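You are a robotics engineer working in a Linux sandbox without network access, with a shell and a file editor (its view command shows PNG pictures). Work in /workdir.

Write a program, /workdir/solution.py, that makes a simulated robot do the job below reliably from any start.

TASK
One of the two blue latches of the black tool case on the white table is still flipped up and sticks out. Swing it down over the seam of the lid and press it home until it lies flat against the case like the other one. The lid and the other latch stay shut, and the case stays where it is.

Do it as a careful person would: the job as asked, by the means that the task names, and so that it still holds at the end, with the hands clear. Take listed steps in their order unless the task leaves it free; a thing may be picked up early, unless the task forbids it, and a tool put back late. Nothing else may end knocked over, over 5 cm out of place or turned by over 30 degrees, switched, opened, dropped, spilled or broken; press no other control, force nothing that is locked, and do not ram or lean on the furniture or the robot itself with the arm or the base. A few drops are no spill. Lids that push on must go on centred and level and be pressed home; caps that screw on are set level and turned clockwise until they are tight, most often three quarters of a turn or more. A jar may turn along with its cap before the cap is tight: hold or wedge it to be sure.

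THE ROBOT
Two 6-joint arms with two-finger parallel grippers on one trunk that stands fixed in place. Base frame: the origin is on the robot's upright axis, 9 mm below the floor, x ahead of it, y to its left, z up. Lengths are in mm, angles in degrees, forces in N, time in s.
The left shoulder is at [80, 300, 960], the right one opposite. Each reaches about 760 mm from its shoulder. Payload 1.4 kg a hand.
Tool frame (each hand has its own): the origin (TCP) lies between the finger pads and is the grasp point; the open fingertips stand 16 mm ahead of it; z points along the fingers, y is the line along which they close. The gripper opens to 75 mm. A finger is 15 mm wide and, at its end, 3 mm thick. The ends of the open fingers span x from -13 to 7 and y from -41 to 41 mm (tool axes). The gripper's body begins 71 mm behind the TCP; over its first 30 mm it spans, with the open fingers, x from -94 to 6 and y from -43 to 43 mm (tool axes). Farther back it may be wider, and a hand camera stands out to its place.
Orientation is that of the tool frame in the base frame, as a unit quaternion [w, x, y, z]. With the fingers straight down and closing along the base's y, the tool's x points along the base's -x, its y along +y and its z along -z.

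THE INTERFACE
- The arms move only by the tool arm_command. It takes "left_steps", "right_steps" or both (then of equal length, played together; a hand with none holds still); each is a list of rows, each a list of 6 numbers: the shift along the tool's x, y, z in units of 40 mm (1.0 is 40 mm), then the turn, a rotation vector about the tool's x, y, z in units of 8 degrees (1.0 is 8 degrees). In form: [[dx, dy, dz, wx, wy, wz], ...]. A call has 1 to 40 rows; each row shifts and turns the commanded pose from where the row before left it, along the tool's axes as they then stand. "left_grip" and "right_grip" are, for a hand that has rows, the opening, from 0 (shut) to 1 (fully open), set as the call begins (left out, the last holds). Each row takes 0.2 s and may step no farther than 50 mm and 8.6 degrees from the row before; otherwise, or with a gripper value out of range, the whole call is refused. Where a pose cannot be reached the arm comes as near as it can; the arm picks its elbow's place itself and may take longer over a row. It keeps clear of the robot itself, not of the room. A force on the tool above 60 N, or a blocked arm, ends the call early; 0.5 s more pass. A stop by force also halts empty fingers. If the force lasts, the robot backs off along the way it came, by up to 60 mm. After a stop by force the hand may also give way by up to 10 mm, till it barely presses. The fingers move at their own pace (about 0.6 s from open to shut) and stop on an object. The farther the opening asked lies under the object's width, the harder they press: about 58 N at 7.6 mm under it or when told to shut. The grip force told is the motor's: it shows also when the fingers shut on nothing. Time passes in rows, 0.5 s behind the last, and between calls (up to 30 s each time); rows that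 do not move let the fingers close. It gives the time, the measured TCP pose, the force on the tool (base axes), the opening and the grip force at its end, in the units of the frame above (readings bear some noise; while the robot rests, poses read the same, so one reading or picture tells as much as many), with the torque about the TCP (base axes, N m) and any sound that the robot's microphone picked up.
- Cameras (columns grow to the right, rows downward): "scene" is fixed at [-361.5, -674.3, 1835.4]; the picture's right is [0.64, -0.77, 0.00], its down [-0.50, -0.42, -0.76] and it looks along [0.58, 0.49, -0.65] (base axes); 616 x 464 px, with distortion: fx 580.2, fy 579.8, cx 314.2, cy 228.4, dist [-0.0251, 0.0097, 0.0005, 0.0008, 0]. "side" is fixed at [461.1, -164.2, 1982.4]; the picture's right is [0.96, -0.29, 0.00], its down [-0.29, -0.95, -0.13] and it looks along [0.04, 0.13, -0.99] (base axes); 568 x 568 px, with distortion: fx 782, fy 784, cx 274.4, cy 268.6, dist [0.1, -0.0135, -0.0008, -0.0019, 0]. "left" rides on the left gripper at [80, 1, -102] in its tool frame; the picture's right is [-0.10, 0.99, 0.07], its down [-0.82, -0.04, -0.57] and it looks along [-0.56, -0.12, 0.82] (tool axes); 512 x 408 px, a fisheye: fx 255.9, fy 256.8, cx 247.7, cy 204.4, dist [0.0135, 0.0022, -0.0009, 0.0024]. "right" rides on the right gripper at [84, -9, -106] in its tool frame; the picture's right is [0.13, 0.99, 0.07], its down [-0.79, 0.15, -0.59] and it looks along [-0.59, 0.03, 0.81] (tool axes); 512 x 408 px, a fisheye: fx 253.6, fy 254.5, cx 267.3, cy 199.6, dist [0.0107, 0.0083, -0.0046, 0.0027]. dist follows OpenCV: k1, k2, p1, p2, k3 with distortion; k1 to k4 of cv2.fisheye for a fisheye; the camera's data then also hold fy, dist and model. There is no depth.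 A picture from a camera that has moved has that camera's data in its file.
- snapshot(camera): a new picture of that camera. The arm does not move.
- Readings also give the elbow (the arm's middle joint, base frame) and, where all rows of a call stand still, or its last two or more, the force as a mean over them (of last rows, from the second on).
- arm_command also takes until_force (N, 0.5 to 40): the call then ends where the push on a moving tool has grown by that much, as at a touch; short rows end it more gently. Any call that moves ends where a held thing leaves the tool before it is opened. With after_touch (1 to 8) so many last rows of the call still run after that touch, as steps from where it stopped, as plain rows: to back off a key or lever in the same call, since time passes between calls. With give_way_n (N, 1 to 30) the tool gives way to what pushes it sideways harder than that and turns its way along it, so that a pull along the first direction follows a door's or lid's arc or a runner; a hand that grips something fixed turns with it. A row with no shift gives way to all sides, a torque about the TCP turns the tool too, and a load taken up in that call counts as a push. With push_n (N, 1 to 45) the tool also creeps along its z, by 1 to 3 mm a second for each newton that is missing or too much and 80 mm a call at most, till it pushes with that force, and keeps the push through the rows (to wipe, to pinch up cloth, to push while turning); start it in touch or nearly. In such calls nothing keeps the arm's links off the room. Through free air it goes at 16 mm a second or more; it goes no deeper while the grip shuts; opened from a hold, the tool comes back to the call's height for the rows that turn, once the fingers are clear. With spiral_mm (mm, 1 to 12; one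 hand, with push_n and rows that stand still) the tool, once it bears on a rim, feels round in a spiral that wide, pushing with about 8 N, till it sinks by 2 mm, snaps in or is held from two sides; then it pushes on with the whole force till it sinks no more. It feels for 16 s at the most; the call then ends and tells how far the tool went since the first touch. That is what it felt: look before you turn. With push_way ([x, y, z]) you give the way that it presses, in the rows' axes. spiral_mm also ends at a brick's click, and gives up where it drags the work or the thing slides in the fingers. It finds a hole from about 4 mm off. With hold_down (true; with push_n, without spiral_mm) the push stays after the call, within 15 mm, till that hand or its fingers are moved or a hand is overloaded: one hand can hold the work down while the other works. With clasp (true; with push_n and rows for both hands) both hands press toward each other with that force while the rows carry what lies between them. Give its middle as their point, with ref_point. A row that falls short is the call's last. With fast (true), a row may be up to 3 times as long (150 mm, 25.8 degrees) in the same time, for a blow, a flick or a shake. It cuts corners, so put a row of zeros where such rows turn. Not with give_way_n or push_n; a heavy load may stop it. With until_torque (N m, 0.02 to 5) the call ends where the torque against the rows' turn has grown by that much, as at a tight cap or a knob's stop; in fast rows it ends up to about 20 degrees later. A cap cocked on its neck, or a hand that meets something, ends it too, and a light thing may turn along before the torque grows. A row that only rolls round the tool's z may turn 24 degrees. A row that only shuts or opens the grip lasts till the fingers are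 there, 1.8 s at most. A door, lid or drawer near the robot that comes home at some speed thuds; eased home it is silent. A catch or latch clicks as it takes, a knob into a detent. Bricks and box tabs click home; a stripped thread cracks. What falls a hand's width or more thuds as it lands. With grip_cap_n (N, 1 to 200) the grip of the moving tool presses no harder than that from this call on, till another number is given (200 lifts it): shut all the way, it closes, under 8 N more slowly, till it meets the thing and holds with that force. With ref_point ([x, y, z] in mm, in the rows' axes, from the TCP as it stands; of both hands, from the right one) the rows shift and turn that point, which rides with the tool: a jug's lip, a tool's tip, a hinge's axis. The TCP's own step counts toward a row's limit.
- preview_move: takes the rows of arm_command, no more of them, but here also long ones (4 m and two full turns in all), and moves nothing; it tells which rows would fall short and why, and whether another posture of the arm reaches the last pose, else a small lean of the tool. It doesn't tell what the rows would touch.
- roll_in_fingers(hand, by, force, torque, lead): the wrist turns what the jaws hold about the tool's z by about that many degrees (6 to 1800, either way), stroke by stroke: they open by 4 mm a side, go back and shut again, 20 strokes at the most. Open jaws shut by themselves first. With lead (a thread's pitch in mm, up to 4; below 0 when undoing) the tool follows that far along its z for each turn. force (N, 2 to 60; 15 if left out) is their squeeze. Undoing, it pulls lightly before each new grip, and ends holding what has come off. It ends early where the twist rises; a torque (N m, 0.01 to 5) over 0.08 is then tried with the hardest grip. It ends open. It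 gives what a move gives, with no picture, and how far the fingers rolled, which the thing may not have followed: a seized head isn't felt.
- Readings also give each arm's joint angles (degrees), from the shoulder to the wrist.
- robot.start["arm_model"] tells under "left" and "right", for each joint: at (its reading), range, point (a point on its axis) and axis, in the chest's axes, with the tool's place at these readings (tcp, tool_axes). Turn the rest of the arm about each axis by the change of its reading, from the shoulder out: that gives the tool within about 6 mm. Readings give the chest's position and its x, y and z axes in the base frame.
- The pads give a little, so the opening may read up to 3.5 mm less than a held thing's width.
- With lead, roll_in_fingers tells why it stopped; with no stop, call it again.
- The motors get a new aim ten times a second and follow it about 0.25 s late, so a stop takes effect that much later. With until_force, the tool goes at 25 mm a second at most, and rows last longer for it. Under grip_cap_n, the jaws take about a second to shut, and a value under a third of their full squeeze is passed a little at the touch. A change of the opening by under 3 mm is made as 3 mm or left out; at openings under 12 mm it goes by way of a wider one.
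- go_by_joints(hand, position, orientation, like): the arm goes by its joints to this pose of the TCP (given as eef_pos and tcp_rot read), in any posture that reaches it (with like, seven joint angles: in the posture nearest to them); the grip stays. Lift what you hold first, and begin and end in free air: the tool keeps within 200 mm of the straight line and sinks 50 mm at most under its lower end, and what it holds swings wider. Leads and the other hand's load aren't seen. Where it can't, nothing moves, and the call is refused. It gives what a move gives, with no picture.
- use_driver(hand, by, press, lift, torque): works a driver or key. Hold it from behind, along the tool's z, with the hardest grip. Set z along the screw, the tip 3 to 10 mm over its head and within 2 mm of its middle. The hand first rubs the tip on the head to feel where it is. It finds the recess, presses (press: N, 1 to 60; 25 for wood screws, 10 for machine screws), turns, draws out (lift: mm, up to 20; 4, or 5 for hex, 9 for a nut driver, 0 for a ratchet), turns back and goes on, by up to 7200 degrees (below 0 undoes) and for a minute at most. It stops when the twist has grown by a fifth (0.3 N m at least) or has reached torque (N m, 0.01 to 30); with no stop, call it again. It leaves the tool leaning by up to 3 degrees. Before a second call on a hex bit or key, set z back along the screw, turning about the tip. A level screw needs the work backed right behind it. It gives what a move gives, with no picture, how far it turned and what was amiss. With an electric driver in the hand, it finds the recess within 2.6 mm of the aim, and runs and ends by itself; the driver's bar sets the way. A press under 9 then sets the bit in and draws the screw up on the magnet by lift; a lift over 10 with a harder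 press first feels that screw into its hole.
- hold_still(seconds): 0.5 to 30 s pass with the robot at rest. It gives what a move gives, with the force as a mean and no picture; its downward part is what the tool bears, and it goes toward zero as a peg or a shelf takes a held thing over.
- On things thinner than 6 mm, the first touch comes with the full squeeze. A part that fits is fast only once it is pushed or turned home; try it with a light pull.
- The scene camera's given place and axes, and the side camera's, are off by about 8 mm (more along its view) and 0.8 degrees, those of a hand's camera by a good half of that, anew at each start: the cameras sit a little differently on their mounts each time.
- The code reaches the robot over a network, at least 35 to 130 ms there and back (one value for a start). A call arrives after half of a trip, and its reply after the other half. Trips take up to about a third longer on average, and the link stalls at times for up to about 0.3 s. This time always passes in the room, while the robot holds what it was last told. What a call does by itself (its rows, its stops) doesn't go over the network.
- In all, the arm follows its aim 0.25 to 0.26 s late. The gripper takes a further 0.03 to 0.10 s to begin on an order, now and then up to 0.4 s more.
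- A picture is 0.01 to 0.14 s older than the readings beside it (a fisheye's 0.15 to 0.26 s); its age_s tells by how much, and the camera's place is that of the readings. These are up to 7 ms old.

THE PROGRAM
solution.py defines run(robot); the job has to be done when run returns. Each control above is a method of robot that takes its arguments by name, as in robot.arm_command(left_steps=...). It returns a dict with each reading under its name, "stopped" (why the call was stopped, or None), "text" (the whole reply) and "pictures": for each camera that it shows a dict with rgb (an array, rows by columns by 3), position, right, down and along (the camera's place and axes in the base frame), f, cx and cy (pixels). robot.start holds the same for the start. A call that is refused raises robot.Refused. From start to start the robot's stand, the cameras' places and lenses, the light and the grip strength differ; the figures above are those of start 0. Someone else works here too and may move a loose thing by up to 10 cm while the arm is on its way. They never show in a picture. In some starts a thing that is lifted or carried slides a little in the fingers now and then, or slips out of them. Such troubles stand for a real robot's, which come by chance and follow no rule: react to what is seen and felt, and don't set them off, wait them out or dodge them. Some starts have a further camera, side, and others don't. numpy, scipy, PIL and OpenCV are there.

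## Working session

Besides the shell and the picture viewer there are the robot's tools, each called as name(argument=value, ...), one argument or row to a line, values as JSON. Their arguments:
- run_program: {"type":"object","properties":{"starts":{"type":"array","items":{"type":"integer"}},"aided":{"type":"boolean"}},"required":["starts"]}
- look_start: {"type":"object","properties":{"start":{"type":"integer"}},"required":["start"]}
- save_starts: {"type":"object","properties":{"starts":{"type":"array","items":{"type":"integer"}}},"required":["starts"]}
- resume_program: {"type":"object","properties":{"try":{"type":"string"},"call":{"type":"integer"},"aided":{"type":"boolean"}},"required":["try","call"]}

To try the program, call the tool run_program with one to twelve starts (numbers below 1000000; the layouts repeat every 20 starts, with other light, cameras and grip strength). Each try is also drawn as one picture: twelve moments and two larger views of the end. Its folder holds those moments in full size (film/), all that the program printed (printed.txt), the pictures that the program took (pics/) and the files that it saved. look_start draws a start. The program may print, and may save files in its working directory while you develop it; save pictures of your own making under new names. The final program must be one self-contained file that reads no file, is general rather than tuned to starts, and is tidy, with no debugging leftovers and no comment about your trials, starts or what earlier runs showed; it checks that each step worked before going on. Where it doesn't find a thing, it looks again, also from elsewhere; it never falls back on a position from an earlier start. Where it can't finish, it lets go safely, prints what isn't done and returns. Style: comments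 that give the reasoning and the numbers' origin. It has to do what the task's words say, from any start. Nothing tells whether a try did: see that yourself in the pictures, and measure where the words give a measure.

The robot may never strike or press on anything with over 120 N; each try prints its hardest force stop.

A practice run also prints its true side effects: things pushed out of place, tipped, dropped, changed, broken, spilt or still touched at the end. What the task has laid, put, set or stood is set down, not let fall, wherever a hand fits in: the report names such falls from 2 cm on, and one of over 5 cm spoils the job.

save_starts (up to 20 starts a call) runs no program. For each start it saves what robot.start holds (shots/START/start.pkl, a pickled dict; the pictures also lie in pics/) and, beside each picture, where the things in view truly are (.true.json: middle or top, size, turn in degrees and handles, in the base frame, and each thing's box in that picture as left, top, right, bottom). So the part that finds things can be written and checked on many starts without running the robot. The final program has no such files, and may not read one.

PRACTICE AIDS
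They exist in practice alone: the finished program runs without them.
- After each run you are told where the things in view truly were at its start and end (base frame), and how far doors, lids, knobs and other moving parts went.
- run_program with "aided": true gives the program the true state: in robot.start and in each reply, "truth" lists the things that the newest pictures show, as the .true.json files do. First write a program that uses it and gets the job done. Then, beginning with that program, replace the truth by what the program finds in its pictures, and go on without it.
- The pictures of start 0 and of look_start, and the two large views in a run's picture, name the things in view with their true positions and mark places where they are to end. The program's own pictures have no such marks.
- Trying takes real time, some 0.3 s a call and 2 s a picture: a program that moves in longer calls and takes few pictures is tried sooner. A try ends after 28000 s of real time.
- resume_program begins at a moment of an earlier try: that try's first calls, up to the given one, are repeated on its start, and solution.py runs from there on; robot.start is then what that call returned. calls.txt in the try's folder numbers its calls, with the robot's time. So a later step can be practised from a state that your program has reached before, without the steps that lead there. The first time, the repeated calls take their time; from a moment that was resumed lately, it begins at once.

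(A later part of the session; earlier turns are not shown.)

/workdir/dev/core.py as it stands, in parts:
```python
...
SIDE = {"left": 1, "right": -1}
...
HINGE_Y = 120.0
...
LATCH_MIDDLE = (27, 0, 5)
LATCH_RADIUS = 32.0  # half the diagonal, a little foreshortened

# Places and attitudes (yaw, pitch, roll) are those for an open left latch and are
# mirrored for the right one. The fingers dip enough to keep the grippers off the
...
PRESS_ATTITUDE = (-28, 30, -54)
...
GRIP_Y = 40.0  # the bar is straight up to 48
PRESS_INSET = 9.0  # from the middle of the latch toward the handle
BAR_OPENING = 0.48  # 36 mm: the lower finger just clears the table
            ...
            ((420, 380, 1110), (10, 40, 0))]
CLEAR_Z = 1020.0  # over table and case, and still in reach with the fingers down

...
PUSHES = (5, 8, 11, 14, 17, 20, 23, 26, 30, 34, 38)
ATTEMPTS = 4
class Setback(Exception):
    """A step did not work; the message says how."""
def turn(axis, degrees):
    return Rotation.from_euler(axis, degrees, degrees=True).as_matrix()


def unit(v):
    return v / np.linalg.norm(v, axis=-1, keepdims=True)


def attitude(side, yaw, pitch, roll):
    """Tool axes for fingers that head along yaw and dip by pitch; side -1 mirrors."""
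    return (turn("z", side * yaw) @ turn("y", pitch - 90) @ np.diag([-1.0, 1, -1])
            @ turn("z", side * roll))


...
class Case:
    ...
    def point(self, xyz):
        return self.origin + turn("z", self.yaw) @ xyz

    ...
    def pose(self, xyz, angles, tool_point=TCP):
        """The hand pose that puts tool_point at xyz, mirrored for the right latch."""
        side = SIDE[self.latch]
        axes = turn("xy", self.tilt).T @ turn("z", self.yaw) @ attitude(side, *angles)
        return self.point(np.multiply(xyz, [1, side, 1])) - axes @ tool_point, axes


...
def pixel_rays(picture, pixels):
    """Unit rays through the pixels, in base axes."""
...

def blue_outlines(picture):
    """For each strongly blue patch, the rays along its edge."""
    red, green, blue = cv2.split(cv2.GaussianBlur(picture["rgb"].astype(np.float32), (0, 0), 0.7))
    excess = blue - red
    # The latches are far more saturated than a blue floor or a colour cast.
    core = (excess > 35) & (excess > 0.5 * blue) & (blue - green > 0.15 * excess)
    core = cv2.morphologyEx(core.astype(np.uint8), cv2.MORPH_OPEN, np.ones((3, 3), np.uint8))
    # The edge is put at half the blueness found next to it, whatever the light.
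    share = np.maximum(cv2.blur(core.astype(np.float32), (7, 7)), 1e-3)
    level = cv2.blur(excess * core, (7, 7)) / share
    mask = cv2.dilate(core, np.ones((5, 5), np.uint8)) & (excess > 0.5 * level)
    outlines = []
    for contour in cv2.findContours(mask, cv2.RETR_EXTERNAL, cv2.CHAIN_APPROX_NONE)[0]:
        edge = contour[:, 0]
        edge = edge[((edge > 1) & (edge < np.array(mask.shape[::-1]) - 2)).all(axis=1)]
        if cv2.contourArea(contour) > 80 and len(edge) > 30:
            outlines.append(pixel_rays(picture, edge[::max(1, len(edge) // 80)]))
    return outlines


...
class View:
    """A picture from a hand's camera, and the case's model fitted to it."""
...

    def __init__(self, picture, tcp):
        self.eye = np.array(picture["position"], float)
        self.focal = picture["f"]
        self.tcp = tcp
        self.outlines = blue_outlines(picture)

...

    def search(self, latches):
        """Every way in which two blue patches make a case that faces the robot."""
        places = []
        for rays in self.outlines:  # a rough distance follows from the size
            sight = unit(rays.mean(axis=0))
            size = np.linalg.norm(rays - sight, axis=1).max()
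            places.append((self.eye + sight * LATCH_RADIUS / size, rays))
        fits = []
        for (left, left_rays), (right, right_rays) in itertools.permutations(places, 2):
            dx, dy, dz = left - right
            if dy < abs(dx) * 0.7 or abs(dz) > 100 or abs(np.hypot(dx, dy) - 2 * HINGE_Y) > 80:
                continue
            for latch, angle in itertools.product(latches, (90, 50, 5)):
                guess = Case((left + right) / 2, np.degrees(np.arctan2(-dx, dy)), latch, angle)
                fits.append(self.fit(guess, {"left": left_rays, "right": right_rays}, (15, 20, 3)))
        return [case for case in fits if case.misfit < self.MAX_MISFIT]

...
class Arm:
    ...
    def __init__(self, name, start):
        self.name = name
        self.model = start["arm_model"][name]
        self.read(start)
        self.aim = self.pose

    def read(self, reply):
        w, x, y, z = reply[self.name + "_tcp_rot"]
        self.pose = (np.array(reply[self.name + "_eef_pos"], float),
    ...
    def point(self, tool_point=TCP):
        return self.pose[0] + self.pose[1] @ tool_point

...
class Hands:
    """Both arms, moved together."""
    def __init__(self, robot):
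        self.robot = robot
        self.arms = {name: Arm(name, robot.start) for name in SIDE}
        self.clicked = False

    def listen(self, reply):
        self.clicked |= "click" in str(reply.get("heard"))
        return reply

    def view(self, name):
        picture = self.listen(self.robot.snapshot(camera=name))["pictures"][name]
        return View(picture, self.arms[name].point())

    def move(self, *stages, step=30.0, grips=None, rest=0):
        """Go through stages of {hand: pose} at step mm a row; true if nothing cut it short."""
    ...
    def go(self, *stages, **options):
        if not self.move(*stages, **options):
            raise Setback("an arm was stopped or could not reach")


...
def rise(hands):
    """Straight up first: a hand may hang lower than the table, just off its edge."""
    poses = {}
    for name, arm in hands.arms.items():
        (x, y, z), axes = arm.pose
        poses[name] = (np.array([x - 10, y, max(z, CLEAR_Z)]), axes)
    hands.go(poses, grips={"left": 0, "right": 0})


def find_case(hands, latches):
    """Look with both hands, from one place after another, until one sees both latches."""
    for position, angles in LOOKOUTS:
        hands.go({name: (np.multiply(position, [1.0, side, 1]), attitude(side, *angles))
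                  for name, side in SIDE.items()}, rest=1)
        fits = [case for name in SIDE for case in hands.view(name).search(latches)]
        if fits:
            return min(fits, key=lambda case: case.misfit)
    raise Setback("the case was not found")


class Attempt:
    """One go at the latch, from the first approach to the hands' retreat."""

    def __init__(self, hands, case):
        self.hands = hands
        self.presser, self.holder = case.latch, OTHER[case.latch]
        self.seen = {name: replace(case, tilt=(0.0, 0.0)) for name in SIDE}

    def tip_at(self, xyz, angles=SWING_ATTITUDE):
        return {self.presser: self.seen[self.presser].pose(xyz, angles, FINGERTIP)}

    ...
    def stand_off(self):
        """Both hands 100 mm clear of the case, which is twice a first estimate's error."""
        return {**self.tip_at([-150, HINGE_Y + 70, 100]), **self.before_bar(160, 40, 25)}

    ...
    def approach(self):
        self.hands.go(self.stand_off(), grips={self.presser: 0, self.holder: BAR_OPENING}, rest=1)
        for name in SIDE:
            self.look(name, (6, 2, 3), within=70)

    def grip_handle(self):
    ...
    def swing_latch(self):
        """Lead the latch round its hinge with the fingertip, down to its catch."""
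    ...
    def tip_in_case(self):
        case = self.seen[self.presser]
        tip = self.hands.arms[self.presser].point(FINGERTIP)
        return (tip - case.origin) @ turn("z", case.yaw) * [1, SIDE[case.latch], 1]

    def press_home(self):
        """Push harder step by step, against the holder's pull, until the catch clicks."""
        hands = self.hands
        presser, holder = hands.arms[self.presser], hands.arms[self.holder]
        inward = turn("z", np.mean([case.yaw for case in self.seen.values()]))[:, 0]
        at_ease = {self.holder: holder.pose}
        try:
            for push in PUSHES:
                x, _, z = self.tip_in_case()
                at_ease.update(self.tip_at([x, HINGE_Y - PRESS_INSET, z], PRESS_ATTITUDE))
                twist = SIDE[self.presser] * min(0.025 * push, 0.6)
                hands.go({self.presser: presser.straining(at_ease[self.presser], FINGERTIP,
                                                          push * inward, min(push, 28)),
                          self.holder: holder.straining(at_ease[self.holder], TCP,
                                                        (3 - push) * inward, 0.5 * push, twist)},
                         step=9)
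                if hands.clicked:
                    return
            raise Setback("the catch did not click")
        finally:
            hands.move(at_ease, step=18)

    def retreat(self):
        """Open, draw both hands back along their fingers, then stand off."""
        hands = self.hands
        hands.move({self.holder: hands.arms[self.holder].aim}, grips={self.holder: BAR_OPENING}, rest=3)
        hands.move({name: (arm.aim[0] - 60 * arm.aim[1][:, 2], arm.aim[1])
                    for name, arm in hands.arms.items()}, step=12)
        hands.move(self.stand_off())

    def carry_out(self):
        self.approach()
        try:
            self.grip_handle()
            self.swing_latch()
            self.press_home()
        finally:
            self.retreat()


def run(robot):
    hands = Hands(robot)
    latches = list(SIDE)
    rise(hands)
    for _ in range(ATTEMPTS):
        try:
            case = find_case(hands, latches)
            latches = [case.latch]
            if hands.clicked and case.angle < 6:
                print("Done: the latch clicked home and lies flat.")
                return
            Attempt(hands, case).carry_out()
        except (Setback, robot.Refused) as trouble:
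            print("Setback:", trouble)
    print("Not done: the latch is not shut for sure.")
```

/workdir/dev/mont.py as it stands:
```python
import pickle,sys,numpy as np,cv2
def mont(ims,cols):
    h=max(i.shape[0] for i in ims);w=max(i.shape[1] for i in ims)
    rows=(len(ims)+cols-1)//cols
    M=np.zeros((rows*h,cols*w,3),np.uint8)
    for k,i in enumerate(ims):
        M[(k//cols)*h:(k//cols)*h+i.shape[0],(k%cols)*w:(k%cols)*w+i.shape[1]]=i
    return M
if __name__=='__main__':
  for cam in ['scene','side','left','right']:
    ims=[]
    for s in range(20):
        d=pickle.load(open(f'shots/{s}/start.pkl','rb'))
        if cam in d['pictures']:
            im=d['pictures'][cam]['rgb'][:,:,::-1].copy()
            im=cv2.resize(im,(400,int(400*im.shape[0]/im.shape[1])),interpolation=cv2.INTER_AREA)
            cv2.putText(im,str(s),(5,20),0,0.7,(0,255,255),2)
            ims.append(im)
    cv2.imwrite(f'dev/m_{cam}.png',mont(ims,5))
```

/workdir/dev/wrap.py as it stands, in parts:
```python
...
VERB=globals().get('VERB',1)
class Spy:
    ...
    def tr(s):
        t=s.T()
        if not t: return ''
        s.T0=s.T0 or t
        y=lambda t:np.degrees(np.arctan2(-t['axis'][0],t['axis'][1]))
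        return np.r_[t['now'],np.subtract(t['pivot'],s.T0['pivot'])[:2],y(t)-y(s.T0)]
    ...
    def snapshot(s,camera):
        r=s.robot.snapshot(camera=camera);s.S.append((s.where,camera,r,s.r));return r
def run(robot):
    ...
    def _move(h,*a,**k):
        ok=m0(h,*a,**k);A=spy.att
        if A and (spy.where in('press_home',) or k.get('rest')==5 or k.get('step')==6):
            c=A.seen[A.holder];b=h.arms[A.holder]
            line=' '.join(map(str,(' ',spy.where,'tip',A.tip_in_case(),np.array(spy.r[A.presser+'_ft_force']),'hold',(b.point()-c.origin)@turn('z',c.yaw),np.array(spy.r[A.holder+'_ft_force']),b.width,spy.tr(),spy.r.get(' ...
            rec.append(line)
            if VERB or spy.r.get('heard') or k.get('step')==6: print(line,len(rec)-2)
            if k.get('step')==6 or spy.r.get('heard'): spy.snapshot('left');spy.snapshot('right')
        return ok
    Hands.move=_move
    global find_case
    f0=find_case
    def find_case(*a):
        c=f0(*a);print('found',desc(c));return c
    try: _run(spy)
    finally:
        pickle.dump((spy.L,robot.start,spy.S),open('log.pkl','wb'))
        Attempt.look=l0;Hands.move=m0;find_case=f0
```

```bash
cd /workdir && cp dev/core.py dev/core_v1.py && python3 - <<'E'
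s=open('dev/core.py').read()
def rep(a,b):
    global s
    assert s.count(a)==1,a
    s=s.replace(a,b)
rep('''CLEAR_Z = 1020.0''','''# Left hand's places in the case frame with bare table behind the fingers.
BACKDROPS = [(-250, 190, 20), (-270, 240, 20)]
# Holder's places from which both latches show past its open fingers, nearly edge on.
INSPECTIONS = [(-94, 6, 71), (-115, -15, 95)]
INSPECTION_ATTITUDE = (32, 42, 112)
CLEAR_Z = 1020.0''')
rep('''def blue_outlines(picture):''','''def camera_offset(picture, pose, width):
    """How far a hand's camera sits off its given place, in tool axes; None if unclear.

    That can be 10 mm, more than the work allows. The lines of sight to the ends of
    the two open fingers, dark against the table, cross where the camera truly is.
    """
    grey = cv2.GaussianBlur(picture["rgb"].mean(axis=2), (0, 0), 0.7)
    rays = pixel_rays(picture, np.indices(grey.shape)[::-1].reshape(2, -1).T) @ pose[1]
    eye = (picture["position"] - pose[0]) @ pose[1]
    across, misses = [], []
    for side in (1, -1):
        # The middle of a finger's last 4 mm, which span 1.5 degrees of the view.
        end = np.array([3, side * (width / 2 + 2), 14]) - eye
        near = rays @ unit(end) > np.cos(np.radians(7))
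        shade = grey.ravel()[near]
        dark = rays[near][shade <= np.percentile(shade, [2, 70]).mean()]
        reach = np.degrees(np.arctan2(dark[:, 0], dark[:, 2]))
        outermost = dark[reach > reach.max() - 1.5]
        if not 1 < np.degrees(np.ptp(outermost[:, 1])) < 2.8:  # a finger is 2 wide here
            return None
        sight = unit(outermost.mean(axis=0))
        across.append(np.eye(3) - np.outer(sight, sight))
        misses.append(across[-1] @ end)
    offset, squares = np.linalg.lstsq(np.vstack(across), np.hstack(misses), rcond=None)[:2]
    return offset if squares.sum() < 1.5 ** 2 and np.linalg.norm(offset) < 25 else None


def blue_outlines(picture):''')
rep('''    def __init__(self, picture, tcp):
        self.eye = np.array(picture["position"], float)
''','''    def __init__(self, picture, tcp, offset):
        self.eye = picture["position"] + offset
''')
rep('''        self.aim = self.pose

    def read''','''        self.aim = self.pose
        self.camera_offset = None

    def read''')
rep('''    def view(self, name):
        picture = self.listen(self.robot.snapshot(camera=name))["pictures"][name]
        return View(picture, self.arms[name].point())
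''','''    def picture(self, name):
        return self.listen(self.robot.snapshot(camera=name))["pictures"][name]

    def view(self, name):
        arm = self.arms[name]
        offset = np.zeros(3) if arm.camera_offset is None else arm.pose[1] @ arm.camera_offset
        return View(self.picture(name), arm.point(), offset)
''')
rep("self.clicked = False","self.clicks = 0")
rep('self.clicked |= "click"','self.clicks += "click"')
rep('''class Attempt:''','''def calibrate_cameras(hands, case):
    """Show each camera its fingers. One that can't make them out keeps its given place."""
    for place in BACKDROPS:
        unknown = [arm for arm in hands.arms.values() if arm.camera_offset is None]
        if unknown:
            hands.move({name: (case.point(np.multiply(place, [1, side, 1])),
                               turn("z", case.yaw) @ attitude(side, -25, 75, 0))
                        for name, side in SIDE.items()}, grips=dict.fromkeys(SIDE, 1), rest=1)
        for arm in unknown:
            arm.camera_offset = camera_offset(hands.picture(arm.name), arm.pose, arm.width)


class Attempt:''')
rep('''        self.seen = {name: replace(case, tilt=(0.0, 0.0)) for name in SIDE}
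''','''        self.seen = {name: replace(case, tilt=(0.0, 0.0)) for name in SIDE}
        self.clicks_before = hands.clicks
''')
rep('''    def press_home(self):''','''    def meet_catch(self):
        """Go on until the catch holds the tip back; 10 mm of lag are about 4 N."""
        for depth in (2, 8, 14):
            self.hands.go(self.tip_at([depth, HINGE_Y - PRESS_INSET, -37], PRESS_ATTITUDE), step=5)
            if depth - self.tip_in_case()[0] > 10 or self.clicked():
                return
        raise Setback("the fingertip did not meet the latch")

    def clicked(self):
        return self.hands.clicks > self.clicks_before

    def press_home(self):''')
rep('''            for push in PUSHES:
                x, _, z = self.tip_in_case()
''','''            x, _, z = self.tip_in_case()
            for push in PUSHES:
''')
rep('''                if hands.clicked:
                    return
''','''                if self.clicked():
                    return
                x, _, z = self.tip_in_case()
                if z + 0.45 * min(push, 28) < -50:
                    raise Setback("the fingertip slipped off the latch")
                if not -25 < x < 20:
                    raise Setback("the case began to slide")
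''')
rep('''    def carry_out(self):
        self.approach()
        try:
            self.grip_handle()
            self.swing_latch()
            self.press_home()
        finally:
            self.retreat()
''','''    def shut_latch(self):
        try:
            self.grip_handle()
            self.swing_latch()
            self.meet_catch()
            if not self.clicked():
                self.press_home()
        finally:
            self.retreat()

    def measure_latch(self):
        """The latch's angle against the shut one, from close by; None without a view."""
        fits = []
        for place in INSPECTIONS:
            if not fits:
                self.hands.move({self.holder: self.seen[self.holder].pose(place, INSPECTION_ATTITUDE)},
                                grips={self.holder: 1}, rest=1)
                fits = self.hands.view(self.holder).search([self.presser], [CATCH_ANGLE])
        self.hands.move(self.stand_off(), grips={self.holder: BAR_OPENING})
        return min(fits, key=lambda case: case.misfit).angle if fits else None
''')
rep("def search(self, latches):","def search(self, latches, angles):")
rep("itertools.product(latches, (90, 50, 5))","itertools.product(latches, angles)")
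rep("for case in hands.view(name).search(latches)]","\n                for case in hands.view(name).search(latches, (90, 50, CATCH_ANGLE))]")
rep("for name in SIDE \n","for name in SIDE\n")
rep('''LATCH_RADIUS = 32.0  # half the diagonal, a little foreshortened
''','''LATCH_RADIUS = 32.0  # half the diagonal, a little foreshortened
CATCH_ANGLE = 5.0  # a latch that only rests on its catch stands out so far
''')
rep('''grips={"left": 0, "right": 0}''','''grips=dict.fromkeys(SIDE, 0)''')
s=s[:s.index('def run(robot):')]+'''def run(robot):
    hands = Hands(robot)
    latches = list(SIDE)
    # Every round begins with a fresh look, which also checks the round before it.
    for attempts_left in range(ATTEMPTS, -1, -1):
        try:
            rise(hands)
            case = find_case(hands, latches)
            latches = [case.latch]
            calibrate_cameras(hands, case)
            attempt = Attempt(hands, case)
            attempt.approach()
            if case.angle < 15:
                angle = attempt.measure_latch()
                if (hands.clicks and (angle is None or angle < 3.5)) or (angle is not None and angle < 1.5):
                    print("Done: the latch lies flat against the case.")
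                    return
            if attempts_left:
                attempt.shut_latch()
        except (Setback, robot.Refused) as trouble:
            print("Setback:", trouble)
    print("Not done: the latch was not seen to be shut.")
'''
open('dev/core.py','w').write(s)
w=open('dev/wrap.py').read()
w=w.replace("spy.where in('press_home',)","spy.where in('press_home','meet_catch')").replace("if VERB or spy.r.get('heard') or k.get('step')==6:","if VERB or spy.r.get('heard') or k.get('step') in(5,6):").replace("if k.get('step')==6 or spy.r.get('heard'): spy.snapshot('left');spy.snapshot('right')","if k.get('step')==5 or spy.r.get('heard'): spy.snapshot('left');spy.snapshot('right')")
w=w.replace("    global find_case\n","""    global find_case,camera_offset
    c0=camera_offset
    def camera_offset(*a):
        o=c0(*a);print('cam',o);return o
    ml=Attempt.measure_latch
    def measure(s):
        a=ml(s);print('measured',a,spy.tr());return a
    Attempt.measure_latch=measure
""").replace("find_case=f0\n","find_case=f0;camera_offset=c0;Attempt.measure_latch=ml\n")
open('dev/wrap.py','w').write(w)
E
cat dev/core.py dev/wrap.py > solution.py; python3 -c "import solution"
```

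```text
(no output)
```

run_program(
  starts=[24,26,27,29,32],
  aided=true,
)

```text
start 24: the program ran to its end; ended at 50 s after 43 calls; force stops 0; side effects: none; picture: runs/014_start24/film.png
truly, at the start (base frame, mm): tool case left latch middle [596.0, 19.0, 966.0], turned to 80.0 degrees (shut 0.0, open 80.0)
truly, at the end (base frame, mm): tool case left latch middle [620.0, 17.0, 941.0], turned to 0.0 degrees (shut 0.0, open 80.0); tool case right latch middle [606.0, -223.0, 941.0], turned to -0.0 degrees (shut 0.0, open 80.0); tool case lid middle [772.0, -112.0, 976.0], turned to -0.0 degrees (shut 0.0, open 60.0); tool case middle [751.0, -111.0, 918.0], turned -93.0 degrees
truly, parts that move: tool case left latch turns from 0 (shut) to 80 (open) degrees: 80 at the start, 0 to 80 on the way, 0 at the end; tool case right latch turns from 0 (shut) to 80 (open) degrees: -0 at the start, -0 to -0 on the way, -0 at the end; tool case lid turns from 0 (shut) to 60 (open) degrees: -0 at the start, -0 to -0 on the way, -0 at the end
found left [ -8.4   3.1 -18. ] yaw -3.9 ang 81.0 tilt [-0.7 -1.9] mis 0.44
cam [-7.2  2.7  7.9]
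cam [ 2.5  3.3 -7.7]
 look left left [  6.1   2.1 -18.9] yaw -3.7 ang 81.5 tilt [-0.  -1.1] mis 0.35 moved 14.5
 look right left [-4.7  5.  -5.9] yaw -0.8 ang 80.9 tilt [0.2 0.3] mis 0.22 moved 12.6
 look right left [-2.9  1.1 -4. ] yaw -1.0 ang 80.8 tilt [0.4 0.4] mis 0.39 moved 4.6
 look right left [-0.6  0.1 -4.6] yaw -0.9 ang 80.7 tilt [0.4 0.5] mis 0.40 moved 2.6
  grip_handle tip [-162.8  190.3   98.6] [ 4.3 -0.8  1.3] hold [-26.8  40.2 -42. ] [1.8 1.2 0.5] 13.9 [80.  0.  0.  0.]  -1
 look left left [  4.2   1.8 -13.4] yaw -4.0 ang 81.6 tilt [-0.1 -1.4] mis 0.34 moved 5.9
  swing_latch tip [-10.3 111.3 -33.5] [-5.3  2.5  0.8] hold [-26.9  40.6 -41.9] [ 1.2  0.4 -0.1] 13.9 [4.9 0.  0.  0. ]  0
  meet_catch tip [ -4.6 109.7 -36.2] [-9.3  3.6 -0.5] hold [-26.9  40.6 -41.9] [ 1.8  1.2 -0.1] 13.9 [4.2 0.  0.  0. ]  1
  meet_catch tip [ -3.9 102.3 -36.3] [-9.8  4.1  0.7] hold [-26.9  40.6 -41.9] [2.7 0.7 0.2] 13.9 [3.7 0.  0.  0. ]  2
  press_home tip [ -1.8 102.9 -39.3] [ 2.3 -2.9  3.6] hold [-28.5  42.9 -43. ] [5.4 1.6 1.6] 13.9 [1. 0. 0. 0.]  3
  press_home tip [ -1.1 103.7 -40.7] [-5.4 -2.4  5.6] hold [-29.4  43.2 -44.1] [4.5 1.1 3. ] 13.9 [0.5 0.  0.  0. ] click 4
  press_home tip [ -2.  102.2 -37.5] [-1.8  0.6 -1.4] hold [-26.6  40.3 -41.7] [-0.3 -0.3  0.4] 13.9 [0.4 0.  0.  0. ]  5
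found left [ -2.8   4.  -19.2] yaw -3.3 ang 0.0 tilt [-0.9 -0.7] mis 0.38
 look left left [ -0.6   5.4 -19.1] yaw -4.2 ang 0.2 tilt [ 0.6 -0.5] mis 0.35 moved 2.5
 look right left [-4.8  5.2 -6.2] yaw -1.4 ang -0.2 tilt [0.5 0.4] mis 0.28 moved 13.1
measured -1.144159766106128 [0. 0. 0. 0.]
Done: the latch lies flat against the case.

start 26: the program ran to its end; ended at 56 s after 45 calls; force stops 0; side effects: none; picture: runs/014_start26/film.png
truly, at the start (base frame, mm): tool case left latch middle [598.0, 27.0, 972.0], turned to 80.0 degrees (shut 0.0, open 80.0)
truly, at the end (base frame, mm): tool case left latch middle [621.0, 25.0, 948.0], turned to -0.0 degrees (shut 0.0, open 80.0); tool case right latch middle [605.0, -214.0, 948.0], turned to -0.0 degrees (shut 0.0, open 80.0); tool case lid middle [771.0, -105.0, 982.0], turned to -0.0 degrees (shut 0.0, open 60.0); tool case middle [750.0, -104.0, 924.0], turned -94.0 degrees
truly, parts that move: tool case left latch turns from 0 (shut) to 80 (open) degrees: 80 at the start, 0 to 80 on the way, -0 at the end; tool case right latch turns from 0 (shut) to 80 (open) degrees: -0 at the start, -0 to -0 on the way, -0 at the end; tool case lid turns from 0 (shut) to 60 (open) degrees: -0 at the start, -0 to -0 on the way, -0 at the end
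found left [ 14.9 -13.6  -5.9] yaw -8.1 ang 80.3 tilt [ 1.2 -0.1] mis 0.50
cam [-2.1  3.6  0.8]
cam [3.  3.4 0.9]
 look left left [-12.5   1.5  16. ] yaw -5.6 ang 79.1 tilt [2.4 2.4] mis 0.42 moved 37.6
 look right left [  7.5 -10.1  -5.9] yaw -6.1 ang 80.6 tilt [-0.5 -0.6] mis 0.38 moved 8.0
 look right left [ 9.  -9.1 -5.5] yaw -5.7 ang 80.7 tilt [-0.7 -0.9] mis 0.35 moved 1.8
 look right left [12.1 -6.3 -6.5] yaw -5.7 ang 80.7 tilt [-0.7 -0.9] mis 0.33 moved 4.2
  grip_handle tip [-116.5  183.1   73.4] [ 3.3 -1.9  1.4] hold [-26.9  41.  -42.2] [ 2.4  1.2 -0.3] 13.7 [80.  0. -1.  0.]  -1
 look left left [-10.2  -1.6  14. ] yaw -6.0 ang 79.1 tilt [2.7 2.3] mis 0.38 moved 5.0
  swing_latch tip [-10.5 111.8 -33.3] [-1.4  1.1  2.2] hold [-27.   41.  -42.2] [0.4 0.7 0. ] 13.7 [15.6  0.  -1.   0. ]  0
  meet_catch tip [ -4.  110.4 -37. ] [-8.2  2.8 -1.1] hold [-26.9  41.  -42.2] [1.7 0.5 0.2] 13.7 [ 4.8  0.  -1.   0. ]  1
  meet_catch tip [ -2.9 107.2 -38.1] [-8.4  2.7  0.3] hold [-26.9  41.  -42.2] [1.6 0.6 1.1] 13.7 [ 4.6  0.  -1.   0. ]  2
  press_home tip [ -2.2 109.5 -39.5] [ 1.8 -1.9  5.3] hold [-29.3  43.7 -43.6] [5.4 1.3 1.8] 13.7 [ 4.2  0.  -1.   0. ]  3
  press_home tip [ -1.7 110.3 -41.6] [-8.1  1.6  7.1] hold [-30.1  44.2 -44.5] [ 3.8 -0.4  1.2] 13.7 [ 3.7  0.  -1.   0. ]  4
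  press_home tip [ -1.4 111.9 -43.2] [-9.2  1.  11.2] hold [-31.9  44.5 -45.8] [13.7  1.5  4.3] 13.7 [ 3.4  0.  -1.   0. ]  5
  press_home tip [  0.8 116.7 -45.1] [-9.   0.3 13.6] hold [-32.9  45.1 -47.4] [13.2  0.9  6.3] 13.7 [ 0.  0. -1.  0.] click 6
  press_home tip [ -2.4 109.8 -39.3] [-5.   3.1 -0.1] hold [-28.2  41.1 -42.6] [-4.2 -1.   1.3] 13.7 [-0.   0.  -1.  -0.6]  7
found left [  6.8  -8.1 -12.4] yaw -8.5 ang 5.7 tilt [1.6 1.6] mis 0.37
 look left left [-9.8 -0.1 20.8] yaw -6.2 ang 5.2 tilt [1.2 1.1] mis 0.52 moved 37.7
 look right left [  3.1  -9.5 -12.7] yaw -7.3 ang 4.8 tilt [-0.  2.] mis 0.45 moved 3.8
measured -1.019070192394766 [-0.   0.  -1.  -0.6]
Done: the latch lies flat against the case.

start 27: the program ran to its end; ended at 47 s after 42 calls; force stops 0; side effects: none; picture: runs/014_start27/film.png
truly, at the start (base frame, mm): tool case left latch middle [572.0, 37.0, 974.0], turned to 80.0 degrees (shut 0.0, open 80.0); tool case right latch middle [602.0, -202.0, 950.0], turned to -0.0 degrees (shut 0.0, open 80.0)
truly, at the end (base frame, mm): tool case left latch middle [596.0, 37.0, 950.0], turned to -0.0 degrees (shut 0.0, open 80.0); tool case right latch middle [602.0, -203.0, 950.0], turned to -0.0 degrees (shut 0.0, open 80.0); tool case lid middle [758.0, -79.0, 984.0], turned to -0.0 degrees (shut 0.0, open 60.0); tool case middle [737.0, -79.0, 926.0], turned -88.0 degrees
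truly, parts that move: tool case left latch turns from 0 (shut) to 80 (open) degrees: 80 at the start, -0 to 80 on the way, -0 at the end; tool case right latch turns from 0 (shut) to 80 (open) degrees: -0 at the start, -0 to -0 on the way, -0 at the end; tool case lid turns from 0 (shut) to 60 (open) degrees: -0 at the start, -0 to -0 on the way, -0 at the end
found left [-14.9  -9.5  -2.5] yaw -1.4 ang 79.9 tilt [-1.1 -0.6] mis 0.41
cam [-8.1  3.1  5.5]
cam [-3.4  4.6  7.3]
 look left left [-4.1 -5.6  0.9] yaw -1.8 ang 79.4 tilt [-0.3  1.1] mis 0.41 moved 12.0
 look right left [ 7.6 -9.2 -0.4] yaw 0.0 ang 80.0 tilt [-1.  -0.2] mis 0.41 moved 22.6
 look right left [ 8.5 -7.5 -0.7] yaw -0.1 ang 80.0 tilt [-1.  -0.3] mis 0.37 moved 2.0
 look right left [ 9.4 -5.2 -1.4] yaw 0.0 ang 80.0 tilt [-1.  -0.3] mis 0.35 moved 2.6
  grip_handle tip [-160.4  184.4   95.3] [ 2.6 -1.7  1.7] hold [-26.8  41.1 -43. ] [-0.4 -0.1  0.2] 13.6 [80.  0. -1.  0.]  -1
 look left left [-2.  -3.8  0.7] yaw -1.7 ang 79.5 tilt [-0.5  1. ] mis 0.34 moved 2.2
  swing_latch tip [-10.3 110.2 -35.4] [-4.7  2.1 -0.1] hold [-26.8  41.1 -43. ] [-0.8 -0.8  0.7] 13.6 [ 4.7  0.  -1.   0. ]  0
  meet_catch tip [ -4.8 109.4 -38.6] [-7.   2.6  0.5] hold [-26.8  41.1 -43. ] [ 0.2 -0.9  0.1] 13.6 [ 3.9  0.  -1.   0. ]  1
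  meet_catch tip [ -3.8 105.7 -39.7] [-8.4  3.2  0.7] hold [-26.8  41.1 -43. ] [ 0.  -0.1  0. ] 13.6 [ 2.8  0.  -1.   0. ]  2
  press_home tip [ -2.1 109.1 -41.8] [ 2.4 -2.4  3.8] hold [-28.9  43.4 -43.7] [4.7 1.8 1.6] 13.6 [-0.  0. -1.  0.] click 3
  press_home tip [ -3.4 107.  -40.3] [-1.4 -0.1 -2. ] hold [-27.6  42.4 -43.1] [-4.1 -1.4  0.5] 13.6 [-0.  0. -1.  0.]  4
found left [-5.4 -8.8  2.5] yaw -1.1 ang -0.6 tilt [-1.3 -0.7] mis 0.40
 look left left [-4.7 -3.3  2.5] yaw -1.6 ang -0.9 tilt [-0.2  0.6] mis 0.34 moved 5.7
 look right left [ 4.6 -8.6 -4.2] yaw 0.5 ang -1.1 tilt [-1.2  1. ] mis 0.36 moved 12.3
measured -1.0736234880173603 [-0.  0. -1.  0.]
Done: the latch lies flat against the case.

start 29: the program ran to its end; ended at 54 s after 44 calls; force stops 0; side effects: none; picture: runs/014_start29/film.png
truly, at the start (base frame, mm): tool case left latch middle [619.0, 5.0, 964.0], turned to 80.0 degrees (shut 0.0, open 80.0); tool case right latch middle [618.0, -236.0, 939.0], turned to -0.0 degrees (shut 0.0, open 80.0)
truly, at the end (base frame, mm): tool case left latch middle [640.0, 3.0, 939.0], turned to 0.0 degrees (shut 0.0, open 80.0); tool case right latch middle [613.0, -235.0, 939.0], turned to -0.0 degrees (shut 0.0, open 80.0); tool case lid middle [785.0, -134.0, 974.0], turned to -0.0 degrees (shut 0.0, open 60.0); tool case middle [764.0, -132.0, 916.0], turned -97.0 degrees
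truly, parts that move: tool case left latch turns from 0 (shut) to 80 (open) degrees: 80 at the start, 0 to 80 on the way, 0 at the end; tool case right latch turns from 0 (shut) to 80 (open) degrees: -0 at the start, -0 to -0 on the way, -0 at the end; tool case lid turns from 0 (shut) to 60 (open) degrees: -0 at the start, -0 to -0 on the way, -0 at the end
found left [-17.1 -10.    4.7] yaw -9.6 ang 79.8 tilt [-3.7  0.8] mis 0.44
cam [-4.7 -1.9 13.3]
cam [-1.8  2.3  1.4]
 look left left [-0.6 -7.7  2.4] yaw -9.4 ang 78.8 tilt [-2.4  2.5] mis 0.39 moved 16.9
 look right left [-10.2   4.7  22.4] yaw -5.7 ang 79.2 tilt [-2.8  1.5] mis 0.39 moved 22.6
 look right left [-9.9  0.1 21.3] yaw -5.5 ang 79.2 tilt [-3.3  1.6] mis 0.48 moved 4.9
 look right left [-8.2 -1.3 19.6] yaw -5.2 ang 79.0 tilt [-3.3  1.8] mis 0.44 moved 2.9
  grip_handle tip [-163.5  186.    98.7] [ 3.6 -0.3  1.6] hold [-26.8  42.  -42.5] [-1.7 -0.8  0.4] 13.8 [80.  0.  0.  0.]  -1
 look left left [ 0.4 -6.1  4.3] yaw -9.4 ang 78.9 tilt [-2.7  2.5] mis 0.33 moved 2.7
  swing_latch tip [-10.3 111.9 -35.8] [-9.3  4.8 -0.2] hold [-26.8  42.  -42.5] [-1.9 -0.1  0.2] 13.8 [5. 0. 0. 0.]  0
  meet_catch tip [ -8.7 107.  -40.9] [-5.2  2.1  1.3] hold [-26.8  42.  -42.6] [-1.1  0.1  0.3] 13.8 [4.8 0.  0.  0. ]  1
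  press_home tip [ -8.3 102.2 -45.9] [ 5.8 -6.1  3.4] hold [-28.7  44.7 -44.2] [2.2 0.7 0.1] 13.8 [4.6 0.  0.  0. ]  2
  press_home tip [ -8.3 101.4 -49.2] [-6.7 -2.1  6.1] hold [-29.7  45.6 -44.7] [8.9 1.6 2.2] 13.8 [4.5 0.  0.  0. ]  3
  press_home tip [ -6.9 101.3 -51.7] [-4.2 -3.2  8.6] hold [-31.7  47.2 -47. ] [11.4  1.7  5.3] 13.8 [ 4.1 -1.   1.   0. ]  4
  press_home tip [ -6.6 101.9 -53.2] [-15.5   0.7  11.9] hold [-32.9  47.9 -48.3] [12.2  1.2  4.4] 13.8 [ 3.8 -1.   1.   0. ]  5
  press_home tip [ -6.5 102.5 -54.3] [-15.7  -1.3  16.3] hold [-34.2  48.9 -49.9] [17.2  1.5  5. ] 13.8 [ 3.4 -1.   1.   0. ]  6
  press_home tip [ -4.4 103.3 -56.4] [-18.2   0.7  17.2] hold [-36.4  49.3 -52.8] [14.9 -0.1  6.5] 13.8 [ 0.5 -1.   1.   0. ] click 7
  press_home tip [ -8.4  99.5 -47.5] [-5.8  0.8  0.2] hold [-30.3  42.3 -43. ] [-6.9 -3.   0.3] 13.8 [ 0.4 -3.   1.  -0.6]  8
found left [ 0.3  7.9 10.6] yaw -8.7 ang 3.9 tilt [-1.8  3.8] mis 0.45
 look left left [ 3.9 -6.9 -2. ] yaw -11.2 ang 2.8 tilt [-2.3  2.8] mis 0.48 moved 19.8
 look right left [-6.2  6.7 18. ] yaw -7.8 ang 2.9 tilt [-2.   2.6] mis 0.68 moved 9.6
measured -1.2298651846703699 [ 0.  -3.   1.  -0.6]
Done: the latch lies flat against the case.

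start 32: the program ran to its end; ended at 53 s after 43 calls; force stops 0; side effects: none; picture: runs/014_start32/film.png
truly, at the start (base frame, mm): tool case left latch middle [623.0, 8.0, 970.0], turned to 80.0 degrees (shut 0.0, open 80.0); tool case right latch middle [630.0, -233.0, 945.0], turned to -0.0 degrees (shut 0.0, open 80.0)
truly, at the end (base frame, mm): tool case left latch middle [646.0, 6.0, 945.0], turned to -0.0 degrees (shut 0.0, open 80.0); tool case right latch middle [628.0, -234.0, 945.0], turned to -0.0 degrees (shut 0.0, open 80.0); tool case lid middle [795.0, -127.0, 979.0], turned to -0.0 degrees (shut 0.0, open 60.0); tool case middle [774.0, -125.0, 921.0], turned -94.0 degrees
truly, parts that move: tool case left latch turns from 0 (shut) to 80 (open) degrees: 80 at the start, -0 to 80 on the way, -0 at the end; tool case right latch turns from 0 (shut) to 80 (open) degrees: -0 at the start, -0 to -0 on the way, -0 at the end; tool case lid turns from 0 (shut) to 60 (open) degrees: -0 at the start, -0 to -0 on the way, -0 at the end
found left [15.2 14.6 19.6] yaw 0.7 ang 76.0 tilt [ 3.  -0.7] mis 0.49
cam [-1.9 -1.8 -7.2]
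cam [  1.1  -0.1 -10.6]
 look left left [ 5.5  6.6 21.7] yaw -0.6 ang 76.7 tilt [ 2.5 -1.6] mis 0.35 moved 12.4
 look right left [-0.8  6.9 24. ] yaw -2.1 ang 75.4 tilt [0.6 1.2] mis 0.40 moved 17.7
 look right left [-5.1  7.5 21.9] yaw -2.9 ang 75.5 tilt [0.9 1. ] mis 0.38 moved 4.9
 look right left [-5.9  5.4 19. ] yaw -2.8 ang 75.5 tilt [1. 1.] mis 0.35 moved 3.7
  grip_handle tip [-140.8  194.7   94.4] [ 3.4 -1.4  1.2] hold [-27.4  41.6 -45.5] [2.2 1.2 0.5] 13.8 [80.  0.  0.  0.]  -1
 look left left [ 0.  -2.1 19. ] yaw -1.1 ang 76.9 tilt [ 3. -2.] mis 0.35 moved 10.4
  swing_latch tip [-12.3 109.9 -33.9] [-13.1   5.7  -0.8] hold [-27.5  41.8 -45.4] [ 3.9  2.1 -0.3] 13.8 [4.9 0.  0.  0. ]  0
  meet_catch tip [-11.2 107.1 -41.4] [-10.3   4.1  -1.2] hold [-27.5  41.9 -45.4] [3.1 0.7 0.2] 13.8 [4.8 0.  0.  0. ]  1
  press_home tip [-11.1 107.6 -43. ] [ 3.8 -2.7  5.3] hold [-29.2  44.8 -46.9] [7.  1.  3.2] 13.8 [4.4 0.  0.  0. ]  2
  press_home tip [-10.6 108.3 -45.3] [-3.4 -0.8  8.8] hold [-30.3  46.2 -47.7] [8.6 2.  2.9] 13.8 [4. 0. 0. 0.]  3
  press_home tip [-10.4 109.7 -47. ] [-10.5   0.6  10.1] hold [-31.8  47.2 -49.6] [ 5.7 -0.5  2.6] 13.8 [3.9 0.  0.  0. ]  4
  press_home tip [ -9.1 113.  -49. ] [-12.3  -0.4  13.3] hold [-32.8  48.2 -50.6] [16.5  2.8  5.7] 13.8 [3.2 0.  0.  0. ]  5
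  press_home tip [ -7.  116.6 -51.3] [-8.9 -1.  17.1] hold [-33.8  49.8 -51.5] [16.2  1.   6.6] 13.8 [-0.  0.  0.  0.] click 6
  press_home tip [-11.8 110.7 -43.2] [-10.6   4.6  -1.7] hold [-29.2  41.8 -45.7] [-5.4 -2.1  0.2] 13.8 [-0.  -1.  -1.  -0.6]  7
found left [ 2.2 12.  17.8] yaw 0.6 ang 2.6 tilt [2.6 1.9] mis 0.47
 look left left [ 0.   6.9 16.7] yaw -0.5 ang 2.4 tilt [2.4 0.4] mis 0.38 moved 5.6
 look right left [-1.9  9.5 15.3] yaw -3.8 ang 0.6 tilt [1.7 4.3] mis 0.50 moved 4.7
measured -2.023371851542505 [-0.  -1.  -1.  -0.6]
Done: the latch lies flat against the case.
```

```bash
cd /workdir && cat > dev/show5.py <<'E'
import sys,pickle,cv2,glob,numpy as np
sys.path.insert(0,'dev')
from mont import mont
ims=[]
for d in sorted(sum([glob.glob(p) for p in sys.argv[1].split(',')],[])):
  L,st,S=pickle.load(open(d+'/log.pkl','rb'));got={}
  for tag,c,r,last in S:
    if tag in sys.argv[2].split(',') and c=='right': got[tag]=r['pictures'][c]
  for tag,pic in got.items():
    a=pic['rgb'].astype(int);m=((a[...,2]-a[...,0])>np.maximum(35,.5*a[...,2]))[:200]
    ys,xs=np.nonzero(m);q=(xs.mean(),ys.mean()) if len(xs) else (256,80);k=2
    im=cv2.warpAffine(pic['rgb'][:,:,::-1].copy(),np.array([[k,0,190-k*q[0]],[0,k,190-k*q[1]]],float),(380,380),flags=cv2.INTER_CUBIC)
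    im=np.rot90((255*(im/255)**.6).astype(np.uint8)).copy()
    cv2.putText(im,d[5:]+' '+tag,(5,20),0,.6,(0,255,255),2);ims.append(im)
cv2.imwrite('dev/z.png',mont(ims,int(sys.argv[3]) if len(sys.argv)>3 else 4))
E
python3 dev/show5.py 'runs/014*' meet_catch,press_home
```

```text
(no output)
```

View /workdir/dev/z.png

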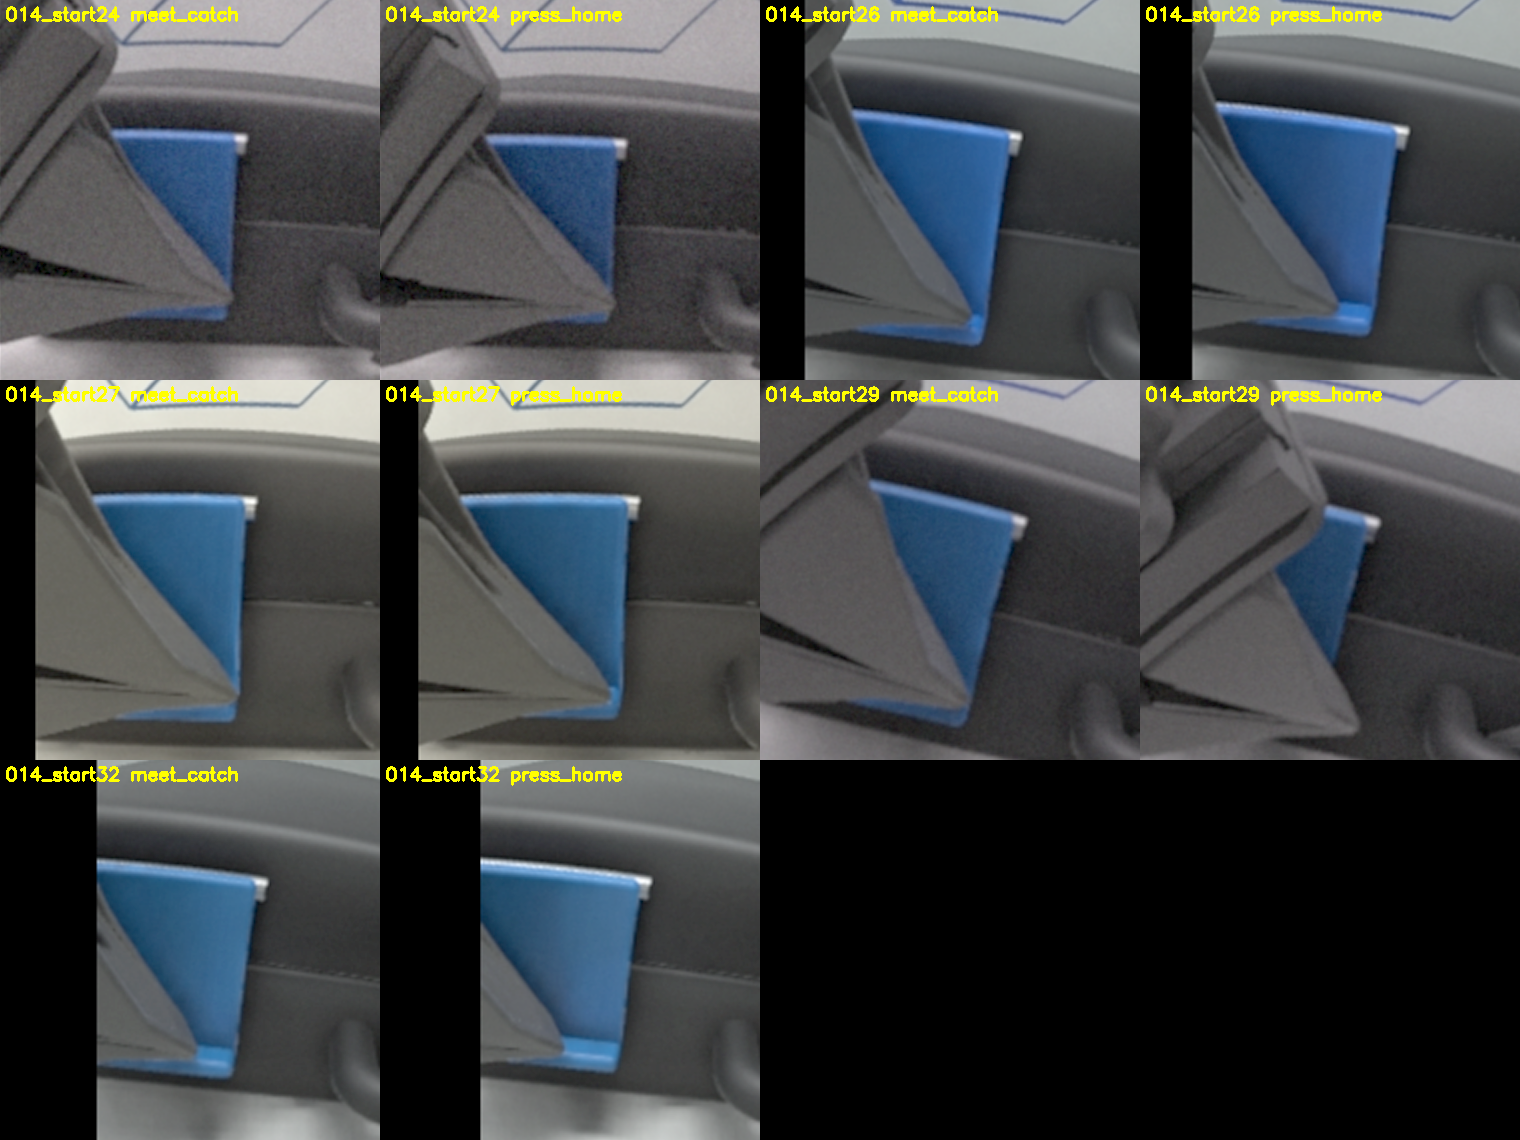

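```bash
cd /workdir && python3 - <<'E'
s=open('dev/core.py').read()
def rep(a,b):
    global s
    assert s.count(a)==1,a
    s=s.replace(a,b)
rep("PRESS_INSET = 9.0","PRESS_INSET = 3.0")
rep("for depth in (2, 8, 14):","for depth in (0, 5, 10, 15):")
rep("self.tip_in_case()[0] > 10","self.tip_in_case()[0] > 6")
open('dev/core.py','w').write(s)
E
(cat dev/core.py; echo VERB=0; cat dev/wrap.py) > solution.py; python3 -c "import solution"
```

```text
(no output)
```

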